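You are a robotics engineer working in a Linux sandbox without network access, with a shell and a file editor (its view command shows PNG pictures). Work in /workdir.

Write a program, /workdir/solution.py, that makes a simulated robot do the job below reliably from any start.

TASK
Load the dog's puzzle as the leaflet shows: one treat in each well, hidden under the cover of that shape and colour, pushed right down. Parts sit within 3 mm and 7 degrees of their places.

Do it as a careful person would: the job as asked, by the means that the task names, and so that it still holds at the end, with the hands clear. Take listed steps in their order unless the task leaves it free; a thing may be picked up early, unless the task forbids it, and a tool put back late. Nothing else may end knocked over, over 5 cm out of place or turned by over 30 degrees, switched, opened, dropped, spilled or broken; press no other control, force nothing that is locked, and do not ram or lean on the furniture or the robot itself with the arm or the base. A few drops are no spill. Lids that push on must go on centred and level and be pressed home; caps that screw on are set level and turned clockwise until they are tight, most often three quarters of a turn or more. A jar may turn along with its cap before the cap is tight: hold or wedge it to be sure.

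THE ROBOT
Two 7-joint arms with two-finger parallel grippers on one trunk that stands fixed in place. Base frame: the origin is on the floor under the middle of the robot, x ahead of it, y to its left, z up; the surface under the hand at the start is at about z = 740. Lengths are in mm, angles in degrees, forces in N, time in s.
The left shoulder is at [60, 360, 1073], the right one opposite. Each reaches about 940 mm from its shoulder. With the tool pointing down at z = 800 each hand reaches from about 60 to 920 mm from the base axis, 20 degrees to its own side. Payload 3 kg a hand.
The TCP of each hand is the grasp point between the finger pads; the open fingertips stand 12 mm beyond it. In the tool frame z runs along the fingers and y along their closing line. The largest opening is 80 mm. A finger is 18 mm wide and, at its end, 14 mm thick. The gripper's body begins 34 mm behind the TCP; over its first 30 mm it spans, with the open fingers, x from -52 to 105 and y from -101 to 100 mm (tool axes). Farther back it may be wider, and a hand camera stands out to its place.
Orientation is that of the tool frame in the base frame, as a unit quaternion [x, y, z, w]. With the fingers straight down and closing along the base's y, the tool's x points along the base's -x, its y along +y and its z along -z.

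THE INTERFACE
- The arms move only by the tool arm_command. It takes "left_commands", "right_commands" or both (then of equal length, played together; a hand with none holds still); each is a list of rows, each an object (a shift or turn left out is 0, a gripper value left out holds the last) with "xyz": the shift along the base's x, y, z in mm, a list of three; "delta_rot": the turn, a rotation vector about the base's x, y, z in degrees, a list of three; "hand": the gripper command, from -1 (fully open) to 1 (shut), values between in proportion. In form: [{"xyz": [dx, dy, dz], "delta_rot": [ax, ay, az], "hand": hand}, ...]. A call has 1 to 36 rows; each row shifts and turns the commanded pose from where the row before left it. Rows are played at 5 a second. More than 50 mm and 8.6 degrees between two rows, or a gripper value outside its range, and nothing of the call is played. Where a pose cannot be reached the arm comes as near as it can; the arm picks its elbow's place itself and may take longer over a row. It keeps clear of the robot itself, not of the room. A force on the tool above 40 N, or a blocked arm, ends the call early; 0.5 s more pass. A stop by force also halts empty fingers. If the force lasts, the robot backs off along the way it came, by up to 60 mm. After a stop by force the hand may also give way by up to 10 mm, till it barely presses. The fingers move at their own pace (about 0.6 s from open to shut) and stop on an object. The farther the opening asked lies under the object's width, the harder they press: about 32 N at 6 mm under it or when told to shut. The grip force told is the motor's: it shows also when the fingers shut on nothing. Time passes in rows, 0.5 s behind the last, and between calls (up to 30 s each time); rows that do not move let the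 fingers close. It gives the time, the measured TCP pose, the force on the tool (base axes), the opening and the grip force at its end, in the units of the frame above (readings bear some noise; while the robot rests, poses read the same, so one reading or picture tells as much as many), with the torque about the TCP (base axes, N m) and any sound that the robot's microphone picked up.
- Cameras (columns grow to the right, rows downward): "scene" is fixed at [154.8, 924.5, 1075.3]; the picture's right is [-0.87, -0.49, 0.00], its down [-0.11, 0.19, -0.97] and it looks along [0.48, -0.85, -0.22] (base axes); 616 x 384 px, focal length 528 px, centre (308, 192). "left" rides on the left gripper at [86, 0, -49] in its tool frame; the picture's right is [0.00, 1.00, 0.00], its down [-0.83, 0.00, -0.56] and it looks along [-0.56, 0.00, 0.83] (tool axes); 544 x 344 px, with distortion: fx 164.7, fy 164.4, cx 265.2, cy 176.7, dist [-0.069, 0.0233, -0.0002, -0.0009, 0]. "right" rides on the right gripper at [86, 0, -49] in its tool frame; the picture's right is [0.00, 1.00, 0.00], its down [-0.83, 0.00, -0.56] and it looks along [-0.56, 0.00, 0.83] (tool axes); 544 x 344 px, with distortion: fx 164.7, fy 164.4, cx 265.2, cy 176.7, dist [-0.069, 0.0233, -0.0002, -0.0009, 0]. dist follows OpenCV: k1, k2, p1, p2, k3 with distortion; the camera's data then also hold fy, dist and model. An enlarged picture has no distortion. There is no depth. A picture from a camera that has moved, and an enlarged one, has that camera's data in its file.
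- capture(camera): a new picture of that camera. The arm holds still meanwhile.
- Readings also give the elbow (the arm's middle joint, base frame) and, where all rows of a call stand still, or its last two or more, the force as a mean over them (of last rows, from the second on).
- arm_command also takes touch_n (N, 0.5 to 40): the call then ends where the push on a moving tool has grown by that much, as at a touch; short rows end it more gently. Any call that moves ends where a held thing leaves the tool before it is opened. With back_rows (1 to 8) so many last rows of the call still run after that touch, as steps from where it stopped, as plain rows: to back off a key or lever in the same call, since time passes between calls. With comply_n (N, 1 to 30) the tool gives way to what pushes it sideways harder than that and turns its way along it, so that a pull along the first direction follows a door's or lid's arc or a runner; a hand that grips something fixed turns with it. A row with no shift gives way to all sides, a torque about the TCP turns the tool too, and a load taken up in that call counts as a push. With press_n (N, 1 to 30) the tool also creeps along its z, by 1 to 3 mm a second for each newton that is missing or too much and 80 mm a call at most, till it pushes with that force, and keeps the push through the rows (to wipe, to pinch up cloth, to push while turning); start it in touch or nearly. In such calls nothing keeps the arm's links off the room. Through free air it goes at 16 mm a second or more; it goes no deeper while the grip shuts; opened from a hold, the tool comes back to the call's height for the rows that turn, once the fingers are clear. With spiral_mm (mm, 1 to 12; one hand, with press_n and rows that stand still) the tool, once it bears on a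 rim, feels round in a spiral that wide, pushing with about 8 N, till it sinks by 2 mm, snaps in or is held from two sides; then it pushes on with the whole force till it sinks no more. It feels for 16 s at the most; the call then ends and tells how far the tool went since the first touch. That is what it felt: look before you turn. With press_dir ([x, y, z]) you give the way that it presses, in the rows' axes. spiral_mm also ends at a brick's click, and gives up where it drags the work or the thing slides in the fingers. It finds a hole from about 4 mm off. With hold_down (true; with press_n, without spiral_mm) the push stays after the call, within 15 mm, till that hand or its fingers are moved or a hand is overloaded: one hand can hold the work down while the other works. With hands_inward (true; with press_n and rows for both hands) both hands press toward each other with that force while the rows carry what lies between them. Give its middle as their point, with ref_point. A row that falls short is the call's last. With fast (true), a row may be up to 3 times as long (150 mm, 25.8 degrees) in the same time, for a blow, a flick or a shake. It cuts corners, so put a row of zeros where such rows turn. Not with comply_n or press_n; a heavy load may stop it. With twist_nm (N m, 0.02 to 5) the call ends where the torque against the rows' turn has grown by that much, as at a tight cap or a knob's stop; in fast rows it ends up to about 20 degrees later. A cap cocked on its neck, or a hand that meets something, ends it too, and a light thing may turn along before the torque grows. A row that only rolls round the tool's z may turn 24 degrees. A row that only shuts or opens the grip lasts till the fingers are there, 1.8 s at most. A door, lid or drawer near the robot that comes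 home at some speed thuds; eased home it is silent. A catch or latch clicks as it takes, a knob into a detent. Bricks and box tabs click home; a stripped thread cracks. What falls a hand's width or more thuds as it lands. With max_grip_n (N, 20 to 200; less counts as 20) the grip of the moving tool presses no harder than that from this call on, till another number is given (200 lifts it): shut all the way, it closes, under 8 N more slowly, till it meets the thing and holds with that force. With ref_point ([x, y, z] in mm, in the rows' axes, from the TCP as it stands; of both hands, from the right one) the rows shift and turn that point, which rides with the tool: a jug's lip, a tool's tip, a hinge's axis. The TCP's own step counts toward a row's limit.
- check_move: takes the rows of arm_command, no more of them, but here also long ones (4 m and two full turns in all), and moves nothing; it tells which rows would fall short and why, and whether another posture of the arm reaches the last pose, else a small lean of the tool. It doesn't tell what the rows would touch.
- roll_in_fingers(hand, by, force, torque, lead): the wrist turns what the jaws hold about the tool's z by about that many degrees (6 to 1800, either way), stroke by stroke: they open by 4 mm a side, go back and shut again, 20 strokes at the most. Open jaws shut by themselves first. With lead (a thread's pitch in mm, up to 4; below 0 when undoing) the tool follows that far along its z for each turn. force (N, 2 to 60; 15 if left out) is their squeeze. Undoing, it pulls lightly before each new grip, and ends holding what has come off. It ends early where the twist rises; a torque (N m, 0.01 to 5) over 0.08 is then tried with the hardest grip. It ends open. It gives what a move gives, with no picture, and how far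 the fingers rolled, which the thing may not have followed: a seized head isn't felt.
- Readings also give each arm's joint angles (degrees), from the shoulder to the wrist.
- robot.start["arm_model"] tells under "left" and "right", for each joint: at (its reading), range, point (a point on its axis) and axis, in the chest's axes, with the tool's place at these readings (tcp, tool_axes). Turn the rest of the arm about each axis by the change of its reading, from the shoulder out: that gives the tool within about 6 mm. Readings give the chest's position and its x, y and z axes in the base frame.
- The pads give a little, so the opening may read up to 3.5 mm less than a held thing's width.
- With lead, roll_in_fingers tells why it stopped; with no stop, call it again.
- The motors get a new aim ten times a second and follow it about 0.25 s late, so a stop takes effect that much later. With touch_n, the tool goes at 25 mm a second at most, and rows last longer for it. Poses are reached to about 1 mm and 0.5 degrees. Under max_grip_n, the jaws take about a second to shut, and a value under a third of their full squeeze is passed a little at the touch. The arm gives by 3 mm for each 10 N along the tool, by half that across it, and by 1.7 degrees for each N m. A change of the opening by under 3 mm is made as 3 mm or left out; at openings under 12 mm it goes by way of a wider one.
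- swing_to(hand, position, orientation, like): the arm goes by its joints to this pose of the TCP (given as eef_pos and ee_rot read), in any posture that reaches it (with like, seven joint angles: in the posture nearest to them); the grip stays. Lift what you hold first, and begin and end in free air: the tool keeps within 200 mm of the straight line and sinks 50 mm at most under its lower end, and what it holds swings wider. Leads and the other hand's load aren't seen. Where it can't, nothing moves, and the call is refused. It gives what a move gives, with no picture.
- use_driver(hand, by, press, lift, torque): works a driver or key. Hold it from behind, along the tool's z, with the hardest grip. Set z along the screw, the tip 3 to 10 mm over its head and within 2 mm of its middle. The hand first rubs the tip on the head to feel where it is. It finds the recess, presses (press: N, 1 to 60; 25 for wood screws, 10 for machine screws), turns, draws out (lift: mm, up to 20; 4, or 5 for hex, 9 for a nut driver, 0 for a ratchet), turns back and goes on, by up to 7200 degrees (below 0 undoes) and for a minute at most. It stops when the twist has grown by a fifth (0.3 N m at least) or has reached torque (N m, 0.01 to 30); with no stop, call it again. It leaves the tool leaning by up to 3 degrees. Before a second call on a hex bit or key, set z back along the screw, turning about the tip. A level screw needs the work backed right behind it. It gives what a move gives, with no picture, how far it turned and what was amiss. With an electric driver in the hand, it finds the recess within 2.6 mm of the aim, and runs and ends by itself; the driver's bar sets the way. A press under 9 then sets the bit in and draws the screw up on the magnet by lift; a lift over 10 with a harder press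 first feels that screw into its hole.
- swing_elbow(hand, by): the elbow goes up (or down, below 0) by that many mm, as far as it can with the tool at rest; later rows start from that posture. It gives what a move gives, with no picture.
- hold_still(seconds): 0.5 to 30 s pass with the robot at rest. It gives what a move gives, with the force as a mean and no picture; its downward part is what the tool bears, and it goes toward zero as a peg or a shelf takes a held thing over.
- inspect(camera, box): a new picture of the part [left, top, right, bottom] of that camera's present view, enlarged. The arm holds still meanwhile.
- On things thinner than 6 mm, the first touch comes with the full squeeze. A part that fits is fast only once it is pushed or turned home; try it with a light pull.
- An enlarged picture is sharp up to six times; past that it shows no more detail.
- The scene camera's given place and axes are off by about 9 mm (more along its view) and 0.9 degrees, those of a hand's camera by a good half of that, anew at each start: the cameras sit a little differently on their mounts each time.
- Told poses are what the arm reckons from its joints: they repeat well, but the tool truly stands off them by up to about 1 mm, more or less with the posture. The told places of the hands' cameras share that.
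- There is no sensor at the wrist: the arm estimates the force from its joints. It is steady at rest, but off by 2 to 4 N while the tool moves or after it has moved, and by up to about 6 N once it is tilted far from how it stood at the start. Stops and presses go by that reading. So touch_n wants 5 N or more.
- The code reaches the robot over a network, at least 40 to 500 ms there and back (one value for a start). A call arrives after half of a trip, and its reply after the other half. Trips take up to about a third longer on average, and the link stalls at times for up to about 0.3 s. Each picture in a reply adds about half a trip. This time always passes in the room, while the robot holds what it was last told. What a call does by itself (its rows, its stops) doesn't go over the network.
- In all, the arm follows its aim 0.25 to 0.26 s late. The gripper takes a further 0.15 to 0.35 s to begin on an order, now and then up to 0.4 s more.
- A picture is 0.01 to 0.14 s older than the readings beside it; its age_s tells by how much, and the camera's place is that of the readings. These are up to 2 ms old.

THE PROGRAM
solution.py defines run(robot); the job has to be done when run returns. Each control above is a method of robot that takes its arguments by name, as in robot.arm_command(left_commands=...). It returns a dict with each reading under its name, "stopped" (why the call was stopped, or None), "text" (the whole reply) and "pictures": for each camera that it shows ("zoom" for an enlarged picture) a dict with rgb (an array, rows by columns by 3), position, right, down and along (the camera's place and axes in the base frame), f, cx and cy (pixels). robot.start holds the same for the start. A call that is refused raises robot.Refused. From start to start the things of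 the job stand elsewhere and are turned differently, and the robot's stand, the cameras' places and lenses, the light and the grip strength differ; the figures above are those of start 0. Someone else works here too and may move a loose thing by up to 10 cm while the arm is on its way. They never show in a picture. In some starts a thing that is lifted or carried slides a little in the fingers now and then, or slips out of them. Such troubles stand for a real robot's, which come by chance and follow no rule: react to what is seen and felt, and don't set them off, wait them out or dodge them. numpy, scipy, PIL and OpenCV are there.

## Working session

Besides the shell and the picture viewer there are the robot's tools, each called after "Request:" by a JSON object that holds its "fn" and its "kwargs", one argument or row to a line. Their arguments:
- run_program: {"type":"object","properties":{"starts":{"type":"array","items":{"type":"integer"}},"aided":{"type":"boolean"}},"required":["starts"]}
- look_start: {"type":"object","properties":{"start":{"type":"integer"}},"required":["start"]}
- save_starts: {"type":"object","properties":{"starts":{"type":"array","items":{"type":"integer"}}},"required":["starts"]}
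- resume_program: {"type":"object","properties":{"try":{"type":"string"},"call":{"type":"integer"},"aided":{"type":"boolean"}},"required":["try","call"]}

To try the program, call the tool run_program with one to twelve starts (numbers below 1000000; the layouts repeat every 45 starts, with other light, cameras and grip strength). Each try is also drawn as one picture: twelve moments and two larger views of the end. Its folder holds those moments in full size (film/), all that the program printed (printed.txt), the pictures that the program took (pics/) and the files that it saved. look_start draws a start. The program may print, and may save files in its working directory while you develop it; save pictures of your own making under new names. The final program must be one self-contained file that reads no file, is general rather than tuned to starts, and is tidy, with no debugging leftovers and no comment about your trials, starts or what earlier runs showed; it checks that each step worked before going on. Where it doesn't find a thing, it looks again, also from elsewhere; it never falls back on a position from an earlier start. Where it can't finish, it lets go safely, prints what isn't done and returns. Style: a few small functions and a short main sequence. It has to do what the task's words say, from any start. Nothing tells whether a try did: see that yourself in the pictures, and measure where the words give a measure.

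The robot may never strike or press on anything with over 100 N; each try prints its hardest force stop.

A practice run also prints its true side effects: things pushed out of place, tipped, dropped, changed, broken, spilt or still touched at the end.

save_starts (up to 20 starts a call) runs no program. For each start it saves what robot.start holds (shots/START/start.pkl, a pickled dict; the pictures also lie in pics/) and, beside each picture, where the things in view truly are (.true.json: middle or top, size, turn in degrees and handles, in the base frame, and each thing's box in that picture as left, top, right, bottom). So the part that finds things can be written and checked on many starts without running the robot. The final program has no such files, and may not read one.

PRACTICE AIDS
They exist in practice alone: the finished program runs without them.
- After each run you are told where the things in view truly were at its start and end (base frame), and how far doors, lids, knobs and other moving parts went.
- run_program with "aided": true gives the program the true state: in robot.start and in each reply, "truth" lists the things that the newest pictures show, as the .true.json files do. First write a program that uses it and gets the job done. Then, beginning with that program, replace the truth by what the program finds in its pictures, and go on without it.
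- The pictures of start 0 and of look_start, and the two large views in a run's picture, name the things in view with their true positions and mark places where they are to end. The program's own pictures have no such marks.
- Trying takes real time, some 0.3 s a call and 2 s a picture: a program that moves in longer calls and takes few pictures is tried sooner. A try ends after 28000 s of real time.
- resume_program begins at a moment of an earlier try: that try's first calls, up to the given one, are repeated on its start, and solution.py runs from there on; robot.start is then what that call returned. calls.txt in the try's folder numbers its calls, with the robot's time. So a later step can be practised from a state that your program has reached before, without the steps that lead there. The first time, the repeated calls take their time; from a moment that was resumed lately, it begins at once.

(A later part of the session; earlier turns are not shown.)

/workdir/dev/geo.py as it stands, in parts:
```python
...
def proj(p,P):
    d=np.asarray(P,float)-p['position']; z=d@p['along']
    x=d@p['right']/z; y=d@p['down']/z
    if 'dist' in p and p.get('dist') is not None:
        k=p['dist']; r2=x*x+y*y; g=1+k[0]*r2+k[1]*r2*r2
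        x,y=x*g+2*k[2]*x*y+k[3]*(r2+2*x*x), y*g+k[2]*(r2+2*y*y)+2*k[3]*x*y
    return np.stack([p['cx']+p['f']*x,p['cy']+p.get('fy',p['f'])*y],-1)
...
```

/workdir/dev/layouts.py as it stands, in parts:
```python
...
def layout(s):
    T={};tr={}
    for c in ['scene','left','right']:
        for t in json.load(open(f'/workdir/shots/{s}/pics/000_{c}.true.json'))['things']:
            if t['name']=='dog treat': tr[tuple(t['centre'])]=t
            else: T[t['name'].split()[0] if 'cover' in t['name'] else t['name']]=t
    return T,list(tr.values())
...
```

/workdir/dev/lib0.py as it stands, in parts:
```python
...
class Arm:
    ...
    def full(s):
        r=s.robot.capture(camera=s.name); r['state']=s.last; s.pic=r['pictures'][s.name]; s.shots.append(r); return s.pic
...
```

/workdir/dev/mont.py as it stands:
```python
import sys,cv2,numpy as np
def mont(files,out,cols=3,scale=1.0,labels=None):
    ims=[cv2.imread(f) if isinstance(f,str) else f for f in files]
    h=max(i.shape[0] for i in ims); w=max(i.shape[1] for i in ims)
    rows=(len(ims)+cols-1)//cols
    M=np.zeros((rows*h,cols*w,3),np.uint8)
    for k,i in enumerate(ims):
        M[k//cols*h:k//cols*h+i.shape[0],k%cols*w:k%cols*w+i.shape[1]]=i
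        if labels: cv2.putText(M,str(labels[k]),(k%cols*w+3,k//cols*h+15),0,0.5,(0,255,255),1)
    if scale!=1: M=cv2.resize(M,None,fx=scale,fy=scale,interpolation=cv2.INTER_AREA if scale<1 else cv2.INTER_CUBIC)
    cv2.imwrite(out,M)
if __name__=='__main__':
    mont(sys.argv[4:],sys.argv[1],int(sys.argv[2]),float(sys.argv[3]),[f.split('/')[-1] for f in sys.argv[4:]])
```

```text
right go [544.  85. 950.] 70 -> [544.   84.3 949.7] [-0.22 -0.29  0.46] None [-0.3, -3.2, -1.3] 80.0 0.0 [18.3, 28.8, 27.7, 100.6, -16.3, 54.5, -17.9]
right go [524.  85. 950.] 140 -> [524.6  85.8 949.2] [-0.11  0.04  0.01] None [-1.1, -3.4, 0.3] 80.0 0.0 [8.7, 29.9, 39.7, 103.5, -23.0, 55.0, -81.8]
right go [ 500 -100  950] 0 -> [ 498.6 -100.3  949.6] [ 0.34 -0.34 -0.34] None [-0.1, -3.0, -0.2] 80.0 0.1 [8.4, 3.5, 22.3, 134.3, -1.9, 42.0, 32.4]
right go [ 700. -144.  860.] 0 -> [ 700.3 -142.9  860.8] [-0.11  0.34 -0.23] None [-1.6, -2.1, 0.5] 80.0 0.0 [6.6, 37.9, 13.8, 96.9, -11.6, 46.9, 25.9]
right go [700. -23. 860.] 0 -> [700.2 -23.1 859.4] [-0.34  0.11  0.11] None [-0.8, -4.1, 0.4] 80.0 0.0 [17.1, 46.2, 13.8, 82.4, -12.7, 53.2, 34.4]
right go [ 439. -103.  860.] 0 -> [ 439.3 -102.2  860.1] [ 0.23 -0.34  0.11] None [-0.8, -3.7, -1.1] 80.0 0.1 [14.0, 8.5, 19.2, 145.7, -6.4, 26.1, 38.7]
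right go [ 524. -110.  860.] 0 -> [ 523.2 -110.5  860.3] [0.23 0.23 0.23] None [0.0, -2.8, -0.5] 80.0 0.1 [9.4, 17.3, 18.1, 132.2, -9.6, 31.7, 34.8]
right go [654. -81. 860.] 0 -> [653.9 -81.  860. ] [-0.23  0.   -0.34] None [-0.3, -2.6, -0.7] 80.0 0.1 [11.9, 34.9, 14.6, 102.5, -12.2, 44.1, 33.1]

start 35: the program ran to its end; ended at 63 s after 60 calls; force stops 0; side effects: none; picture: runs/008_start35/film.png
truly, at the start (base frame, mm): puzzle board middle [556.0, 24.0, 759.0], turned 151.0 degrees; dog treat middle [472.0, 308.0, 753.0], turned -74.0 degrees; red round cover middle [785.0, -176.0, 759.0], turned -14.0 degrees; dog treat middle [494.0, 261.0, 753.0], turned -71.0 degrees; blue square cover middle [715.0, -224.0, 759.0], turned 154.0 degrees; dog treat middle [530.0, 336.0, 753.0], turned -57.0 degrees; yellow hexagonal cover middle [456.0, -218.0, 759.0], turned 78.0 degrees; dog treat middle [553.0, 289.0, 753.0], turned -62.0 degrees; green oval cover middle [608.0, -311.0, 759.0], turned -8.0 degrees; dog treat middle [600.0, 341.0, 753.0], turned -74.0 degrees; purple arched cover middle [595.0, -241.0, 759.0], turned -26.0 degrees; feeder cover middle [620.0, -455.0, 754.0], turned -90.0 degrees; treat plate middle [541.0, 312.0, 746.0], turned -64.0 degrees; ant moat middle [765.0, -445.0, 753.0], turned -90.0 degrees; puzzle leaflet middle [944.0, 61.0, 873.0], turned -86.0 degrees
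truly, at the end (base frame, mm): puzzle board middle [556.0, 24.0, 759.0], turned 151.0 degrees; dog treat middle [472.0, 308.0, 753.0], turned -74.0 degrees; red round cover middle [785.0, -176.0, 759.0], turned -14.0 degrees; dog treat middle [494.0, 261.0, 753.0], turned -71.0 degrees; blue square cover middle [715.0, -224.0, 759.0], turned 154.0 degrees; dog treat middle [530.0, 336.0, 753.0], turned -57.0 degrees; yellow hexagonal cover middle [456.0, -218.0, 759.0], turned 78.0 degrees; dog treat middle [553.0, 289.0, 753.0], turned -62.0 degrees; green oval cover middle [608.0, -311.0, 759.0], turned -8.0 degrees; dog treat middle [600.0, 341.0, 753.0], turned -74.0 degrees; purple arched cover middle [595.0, -241.0, 759.0], turned -26.0 degrees; feeder cover middle [620.0, -455.0, 754.0], turned -90.0 degrees; ant moat middle [765.0, -445.0, 753.0], turned -90.0 degrees; hanger rod middle [765.0, -540.0, 795.0], turned 90.0 degrees; treat plate middle [541.0, 312.0, 746.0], turned -64.0 degrees
t go [472. 308. 840.] 0 -> [472.5 308.2 840.1] [ 0.    0.11 -0.11] None [1.4, -2.1, -2.2] 39.9 0.0 [3.7, 6.3, 3.3, 153.2, -0.9, 20.7, 7.7]
left go [494. 261. 840.] 0 -> [494.1 260.6 840. ] [-0.11 -0.11 -0.11] None [2.3, -1.5, 0.5] 39.9 0.0 [7.4, 9.7, 5.1, 147.9, -2.1, 22.2, 14.3]
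left go [ 500  300 1000] 0 -> [ 500.4  300.8 1000.2] [ 0.   -0.23  0.  ] None [0.8, 0.1, -2.6] 39.9 0.1 [4.5, -12.3, 3.2, 143.7, 0.8, 48.4, 7.0]
left go [ 380  520 1050] 0 -> [ 379.6  519.4 1049.5] [-0.11 -0.23 -0.  ] None [0.2, -2.6, -2.1] 39.9 0.2 [-8.4, -34.6, -17.5, 153.8, -11.1, 59.9, -17.4]
right go [ 560 -130 1050] 0 -> [ 559.5 -130.3 1051.6] [0. 0. 0.] None [-1.6, 1.2, -1.2] 80.1 0.1 [9.3, 1.5, 15.5, 119.8, -0.5, 58.8, 25.0]
right go [ 560 -175 1050] 0 -> [ 560.  -175.1 1049.1] [0.11 0.   0.11] None [0.3, 1.7, 1.8] 80.1 0.1 [6.9, -1.2, 13.2, 123.4, 0.5, 57.8, 19.8]
right go [ 560  -85 1050] 0 -> [ 560.   -84.8 1050.5] [-0.11  0.    0.11] None [-0.1, -0.3, 1.4] 80.1 0.2 [11.8, 5.3, 17.5, 115.3, -1.9, 59.7, 30.1]
right go [ 530 -130 1010] 0 -> [ 530.8 -128.9 1010. ] [-0.    0.    0.11] None [0.9, 0.4, 0.5] 80.1 0.2 [10.1, 0.2, 16.1, 127.9, -0.1, 51.9, 26.1]
right go [516. -36. 950.] 0 -> [516.  -37.7 950.7] [ 0.11  0.   -0.11] None [-0.9, 1.5, -0.1] 80.1 0.1 [15.9, 11.2, 19.7, 124.1, -5.1, 45.5, 38.9]
right go [516. -76. 950.] 70 -> [516.  -75.2 949.3] [ 0.04 -0.25 -0.36] None [-0.8, 1.7, -1.4] 80.1 0.0 [7.7, 8.3, 24.5, 128.5, -5.2, 43.9, -34.0]
right go [496. -76. 950.] 140 -> [495.9 -76.3 950. ] [-0.23 -0.28  0.12] None [1.2, 0.1, 0.0] 80.1 0.0 [3.3, 5.6, 29.9, 132.0, -4.5, 43.2, -103.8]
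right go [ 500 -100  950] 0 -> [498.9 -99.4 949.6] [-0.11 -0.23  0.11] None [0.4, 2.1, -0.5] 80.1 0.0 [9.4, 3.8, 21.4, 133.9, -2.4, 42.5, 32.4]
right go [ 700. -176.  860.] 0 -> [ 700.4 -176.   860.9] [ 0.11  0.   -0.11] None [-0.1, -1.0, -0.3] 80.1 0.0 [3.3, 36.3, 14.2, 99.8, -11.6, 45.3, 23.2]
right go [ 700. -224.  860.] 0 -> [ 700.5 -224.4  860. ] [ 0.23 -0.23 -0.11] None [-1.5, 2.3, 0.5] 80.1 0.1 [-0.6, 34.4, 13.6, 103.2, -11.0, 43.4, 18.9]
right go [ 446. -218.  860.] 0 -> [ 446.2 -217.8  859.8] [-0.23  0.23  0.23] None [0.3, 0.2, 1.5] 80.1 0.0 [0.2, 2.4, 19.7, 154.0, -2.2, 24.1, 21.6]
right go [ 598. -311.  860.] 0 -> [ 599.2 -311.3  860.2] [-0.11  0.   -0.11] None [0.0, 0.5, -1.3] 80.1 0.1 [-6.9, 18.7, 11.7, 129.2, -7.1, 32.6, 10.3]
right go [ 585. -241.  860.] 0 -> [ 583.8 -242.   859.2] [-0.11  0.   -0.  ] None [0.6, 0.1, 0.2] 80.1 0.0 [-1.1, 18.4, 13.3, 130.0, -7.9, 32.3, 18.3]

start 38: the program ran to its end; ended at 66 s after 60 calls; force stops 0; side effects: none; picture: runs/008_start38/film.png
truly, at the start (base frame, mm): puzzle board middle [592.0, 99.0, 759.0], turned -11.0 degrees; dog treat middle [673.0, 400.0, 753.0], turned -89.0 degrees; red round cover middle [894.0, -287.0, 759.0], turned -94.0 degrees; dog treat middle [683.0, 349.0, 753.0], turned -85.0 degrees; blue square cover middle [785.0, -67.0, 759.0], turned -49.0 degrees; dog treat middle [737.0, 412.0, 753.0], turned -72.0 degrees; yellow hexagonal cover middle [713.0, -68.0, 759.0], turned 101.0 degrees; dog treat middle [747.0, 361.0, 753.0], turned -77.0 degrees; green oval cover middle [647.0, -249.0, 759.0], turned 128.0 degrees; dog treat middle [805.0, 399.0, 753.0], turned -89.0 degrees; purple arched cover middle [700.0, -145.0, 759.0], turned -54.0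 degrees; feeder cover middle [720.0, -405.0, 754.0], turned -90.0 degrees; puzzle leaflet middle [1004.0, 91.0, 873.0], turned -82.0 degrees; treat plate middle [742.0, 387.0, 746.0], turned -79.0 degrees; ant moat middle [865.0, -395.0, 753.0], turned -90.0 degrees; hanger rod middle [865.0, -490.0, 795.0], turned 90.0 degrees
truly, at the end (base frame, mm): puzzle board middle [592.0, 99.0, 759.0], turned -11.0 degrees; dog treat middle [673.0, 400.0, 753.0], turned -89.0 degrees; red round cover middle [894.0, -287.0, 759.0], turned -94.0 degrees; dog treat middle [683.0, 349.0, 753.0], turned -85.0 degrees; blue square cover middle [785.0, -67.0, 759.0], turned -49.0 degrees; dog treat middle [737.0, 412.0, 753.0], turned -72.0 degrees; yellow hexagonal cover middle [713.0, -68.0, 759.0], turned 101.0 degrees; dog treat middle [747.0, 361.0, 753.0], turned -77.0 degrees; green oval cover middle [647.0, -249.0, 759.0], turned 128.0 degrees; dog treat middle [805.0, 399.0, 753.0], turned -89.0 degrees; purple arched cover middle [700.0, -145.0, 759.0], turned -54.0 degrees; feeder cover middle [720.0, -405.0, 754.0], turned -90.0 degrees; ant moat middle [865.0, -395.0, 753.0], turned -90.0 degrees; puzzle leaflet middle [1004.0, 91.0, 873.0], turned -82.0 degrees; hanger rod middle [865.0, -490.0, 795.0], turned 90.0 degrees
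0.] 0 -> [672.1 400.1 839.6] [ 0.11  0.23 -0.34] None [0.2, 0.8, 0.2] 40.0 0.0 [-6.5, 30.2, 2.8, 113.0, -2.6, 37.0, -2.3]
left go [683. 349. 840.] 0 -> [684.1 349.2 840.3] [ 0.11 -0.11 -0.11] None [1.4, -0.4, 1.0] 40.0 0.1 [-2.3, 31.4, 3.4, 110.7, -3.1, 37.8, 3.0]
left go [ 500  300 1000] 0 -> [ 499.   299.4 1000. ] [ 0.11 -0.46  0.  ] None [1.3, 1.1, 1.2] 40.0 0.1 [0.9, -12.7, 7.0, 144.2, 1.9, 48.1, 6.5]
left go [ 380  520 1050] 0 -> [ 380.   520.  1049.9] [-0.46  0.23 -0.11] None [1.3, 0.4, 0.9] 40.0 0.1 [-13.3, -33.4, -12.8, 153.4, -7.8, 59.9, -20.3]
right go [ 560 -130 1050] 0 -> [ 560.3 -130.9 1050. ] [0. 0. 0.] None [2.0, -0.2, -1.2] 80.0 0.0 [9.5, 1.7, 15.2, 119.8, -0.5, 58.6, 24.9]
right go [ 560 -175 1050] 0 -> [ 559.7 -174.9 1050.4] [0.11 0.   0.11] None [2.1, -0.2, -1.6] 80.0 0.0 [7.3, -1.3, 12.9, 123.3, 0.5, 57.9, 19.9]
right go [ 560  -85 1050] 0 -> [ 559.8  -85.2 1049.5] [-0.34  0.11 -0.23] None [2.3, -2.1, -1.6] 80.0 0.1 [12.1, 5.4, 17.2, 115.3, -2.1, 59.8, 30.5]
right go [ 530 -130 1010] 0 -> [ 530.1 -128.8 1010.2] [ 0.23 -0.34  0.  ] None [1.1, -0.3, 0.0] 80.0 0.1 [10.4, -0.1, 15.8, 128.3, 0.1, 51.4, 26.1]
right go [552.  39. 950.] 0 -> [552.   37.9 950.9] [ 0.11  0.   -0.11] None [2.8, -0.1, -2.0] 80.0 0.0 [21.3, 23.1, 19.3, 107.0, -9.5, 51.4, 45.2]
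right go [552.  -1. 950.] 70 -> [5.516e+02 5.000e-01 9.489e+02] [-0.09 -0.07  0.05] None [0.7, -0.1, -0.8] 80.0 0.1 [9.0, 20.9, 29.0, 112.5, -13.3, 49.8, -25.0]
right go [532.  -1. 950.] 140 -> [532.2  -1.4 949.4] [-0.12 -0.32  0.12] None [0.9, -0.5, 0.5] 80.0 0.0 [-0.9, 20.4, 40.2, 116.2, -17.8, 49.1, -90.8]
right go [ 500 -100  950] 0 -> [ 499.5 -100.4  949.3] [ 0.34 -0.23 -0.11] None [1.9, -1.6, 0.0] 80.0 0.0 [5.7, 3.8, 24.8, 134.1, -2.0, 42.2, 32.1]
right go [ 700. -287.  860.] 0 -> [ 700.3 -287.   860.6] [-0.34  0.46  0.23] None [-0.7, -0.1, 0.9] 80.0 0.0 [-6.9, 33.2, 14.5, 105.1, -11.9, 43.5, 13.8]
right go [700. -67. 860.] 0 -> [699.4 -67.6 859.4] [ 0.   -0.34 -0.11] None [0.2, -1.9, 1.4] 80.0 0.1 [12.1, 42.4, 15.2, 89.6, -13.6, 49.5, 32.5]
right go [700. -68. 860.] 0 -> [700.6 -67.6 859.8] [-0.11  0.   -0.  ] None [-1.7, -2.2, -2.0] 80.0 0.0 [12.1, 42.8, 15.2, 88.8, -13.5, 50.3, 32.2]
right go [ 637. -249.  860.] 0 -> [ 636.5 -249.8  860.5] [ 0.    0.   -0.11] None [-0.4, -1.5, -0.7] 80.0 0.1 [-5.3, 25.2, 16.2, 119.2, -11.4, 37.0, 18.7]
right go [ 690. -145.  860.] 0 -> [ 689.9 -145.3  860.1] [-0.11  0.   -0.11] None [1.5, 0.4, -1.5] 80.0 0.0 [4.7, 36.5, 15.8, 99.9, -13.3, 45.5, 27.0]
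```

```bash
cd /workdir; cat > dev/data.py <<'E'
import pickle,glob,re
def load(run='008'):
    D={}
    for f in sorted(glob.glob(f'/workdir/runs/{run}_start*/shots.pkl')):
        s=int(re.search(r'start(\d+)',f).group(1)); D[s]=pickle.load(open(f,'rb'))
    return dict(sorted(D.items()))
def pic(r): return next(iter(r['pictures'].values()))
E
python3 - <<'E'
import sys; sys.path.insert(0,'dev')
from data import *; from mont import mont
D=load(); S=[1,9,10,14,30,38]
mont([pic(D[s][h][0])['rgb'][...,::-1] for s in S for h in (0,1)],'dev/m.png',3,1.0,[f'{s}{h}' for s in S for h in 'LR'])
E
```

```text
(no output)
```

View /workdir/dev/m.png

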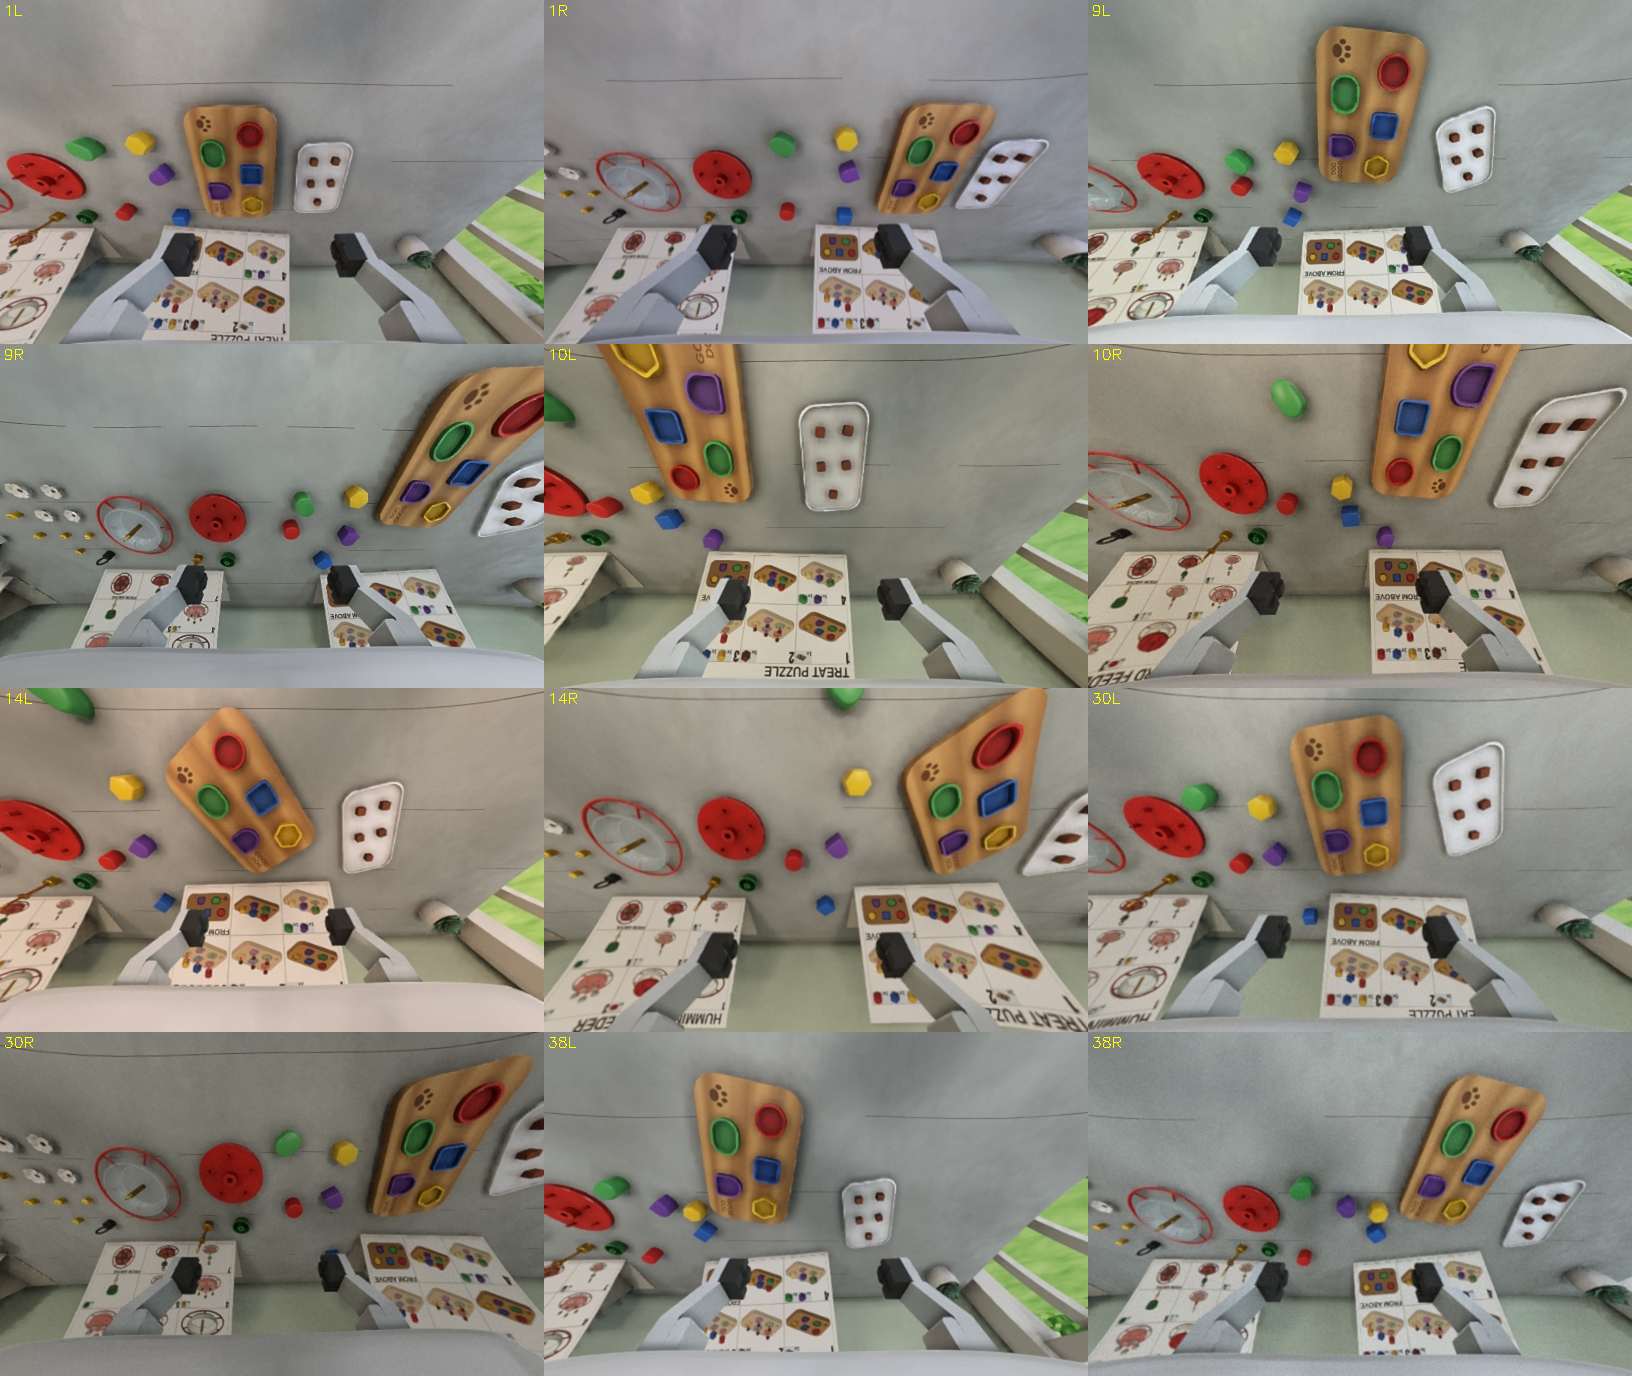

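```bash
cd /workdir; cat > dev/col.py <<'E'
import sys; sys.path.insert(0,'dev')
from data import *; from geo import *; from layouts import *
from mont import mont
D=load()
W={'red':(-96,41),'blue':(0,41),'yellow':(96,41),'green':(-52.5,-41),'purple':(52.5,-41)}
ims=[]
for wb in (0,1):
  im=np.full((900,900,3),40,np.uint8)
  col={'red':(0,0,255),'blue':(255,120,0),'yellow':(0,255,255),'green':(0,255,0),'purple':(255,0,200),'wood':(100,160,200),'treat':(255,255,255),'table':(128,128,128),'moat':(0,120,0)}
  for s,(L,R) in D.items():
    T,tr=layout(s); b=T['puzzle board']
    for H in (L,R):
        g=np.log(pic(H[0])['rgb'][:200].reshape(-1,3)+8.); c=np.c_[g[:,0]-g[:,1],g[:,2]-g[:,1]]; w0=np.median(c,0)*wb
        for r in H[:10]+(H[11::2] if H is L else H[11::2]):
            p=pic(r); P=[]
            for k in W:
                for d in [(0,0),(8,0),(-8,0),(0,8),(0,-8)]:
                    P.append((k,[*(np.array(T[k]['centre'][:2])+d),775])); P.append((k,[*(b['centre'][:2]+R2(b['yaw'])@W[k]+d),772]))
            for d in [(-48,41),(48,41),(0,-41),(0,0),(130,0),(-130,10),(0,80),(0,-80)]: P.append(('wood',[*(b['centre'][:2]+R2(b['yaw'])@d),770]))
            for t in tr: P.append(('treat',t['centre']))
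            P.append(('table',[330,100,740]))
            for k,q in P:
                if (np.array(q)-p['position'])@p['along']<30: continue
                ray=np.array(q)-p['position']; 
                if (ray@p['down'])/(ray@p['along'])>.25 or abs((ray@p['right'])/(ray@p['along']))>1: continue
                u,v=proj(p,q)
                if 0<u<543 and 0<v<340:
                    l=np.log(p['rgb'][int(v),int(u)]+8.); c=np.array([l[0]-l[1],l[2]-l[1]])-w0
                    cv2.circle(im,(int(400+c[0]*220),int(400-c[1]*220)),1,col[k],-1)
  for a in np.arange(-2,2.5,.5):
    for c in np.arange(-2.5,2,.5): cv2.drawMarker(im,(int(400+a*220),int(400-c*220)),(200,200,200),0,12 if a==0==c else 5)
  ims.append(im)
mont(ims,'dev/m.png',2)
for s in [1,9,14]:
  for H in D[s]:
    print(s,[tuple(np.median(pic(r)['rgb'][:200].reshape(-1,3),0).astype(int).tolist()) for r in H[:4]+H[10:11]])
E
python3 dev/col.py
```

```text
1 [(143, 141, 138), (159, 156, 153), (149, 146, 143), (136, 134, 132), (137, 135, 138)]
1 [(142, 140, 143), (156, 153, 156), (134, 132, 136), (144, 142, 145), (135, 129, 125)]
9 [(145, 149, 142), (132, 135, 129), (155, 160, 153), (150, 155, 148), (138, 144, 141)]
9 [(139, 142, 138), (146, 150, 145), (143, 146, 142), (138, 141, 137), (120, 119, 110)]
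14 [(152, 137, 122), (147, 132, 118), (152, 136, 121), (164, 148, 132), (158, 146, 133)]
14 [(149, 137, 123), (139, 127, 114), (139, 129, 116), (141, 131, 118), (134, 113, 103)]
```

View /workdir/dev/m.png

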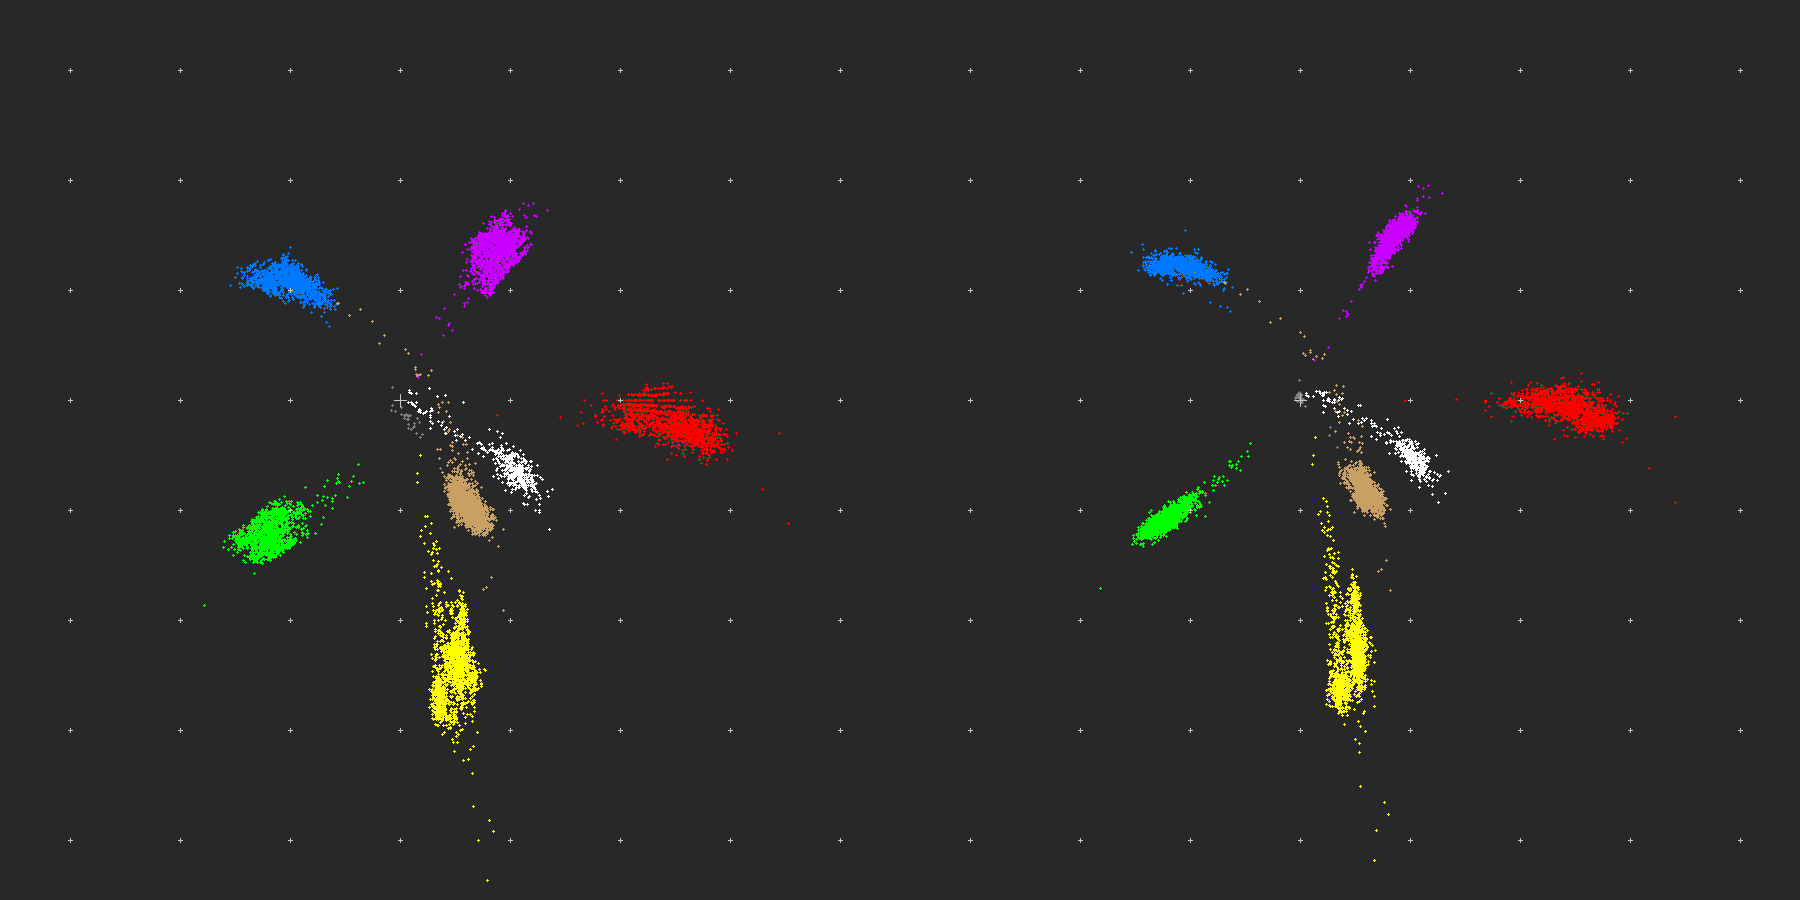

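```bash
cd /workdir; cat > dev/c2.py <<'E'
import sys; sys.path.insert(0,'dev')
from data import *; from geo import *; from layouts import *
from mont import mont
from scipy.spatial.transform import Rotation as Rot
np.set_printoptions(suppress=True,linewidth=200,precision=2)
D=load()
for s in [1,9,14,30]:
  for H,h in zip(D[s],['left','right']):
    o=[];a=[]
    for r in H:
        st=r['state'];p=pic(r);Rt=Rot.from_quat(st[h+'_ee_rot']).as_matrix()
        o.append(Rt.T@(p['position']-st[h+'_eef_pos'])); a.append(Rot.from_matrix(np.array([p['right'],p['down'],p['along']])@Rt).as_euler('xyz',degrees=True))
    o=np.array(o);a=np.array(a)
    print(s,h,o.mean(0),o.std(0),a.mean(0),a.std(0), 'pair diff',np.abs(np.array([pic(H[i])['position']-pic(H[i+1])['position'] for i in range(4,len(H),2)])).max(0))
ims=[]
for s in [3,12,14,15,25,29]:
    st=pickle.load(open(f'shots/{s}/start.pkl','rb')); T,_=layout(s); l=T['puzzle leaflet']; p=st['pictures']['scene']; im=p['rgb'][...,::-1].copy()
    for d in (135,):
        P=np.array([[-210,-96.5,740],[210,-96.5,740],[210,-96.5+d,1005],[-210,-96.5+d,1005]]); P[:,:2]=P[:,:2]@R2(l['yaw']).T+l['centre'][:2]
        cv2.polylines(im,[proj(p,P).astype(np.int32)],True,(0,0,255))
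    ims.append(im)
mont(ims,'dev/m.png',3,.9)
E
python3 dev/c2.py
```

```text
1 left [ 86.41   0.07 -48.9 ] [0.32 0.42 0.37] [  0.07  34.22 -89.95] [0.07 0.06 0.11] pair diff [0.3 0.1 0.4]
1 right [ 85.71  -0.1  -48.36] [0.45 0.26 0.36] [  0.08  34.19 -89.95] [0.07 0.04 0.06] pair diff [0.2 0.3 0.5]
9 left [ 86.5    0.45 -48.88] [0.33 0.59 0.41] [  0.01  34.25 -89.98] [0.14 0.06 0.16] pair diff [0.1 0.4 0.2]
9 right [ 85.74  -0.39 -48.33] [0.48 0.5  0.46] [ -0.01  34.23 -90.09] [0.18 0.1  0.22] pair diff [0.1 0.1 0.2]
14 left [ 86.29  -0.33 -48.95] [0.42 0.52 0.3 ] [ -0.01  34.19 -90.02] [0.1  0.06 0.13] pair diff [0.4 0.9 0.7]
14 right [ 85.59   0.44 -48.25] [0.35 0.64 0.36] [  0.04  34.2  -89.95] [0.09 0.13 0.1 ] pair diff [0.5 0.4 0.2]
30 left [ 85.3   -0.44 -48.91] [0.42 0.39 0.33] [ -0.02  34.24 -89.99] [0.09 0.04 0.13] pair diff [0.2 0.2 0.4]
30 right [ 86.3    0.46 -48.24] [0.54 0.3  0.13] [ -0.02  34.22 -90.05] [0.08 0.05 0.07] pair diff [0.3 0.5 0.2]
```

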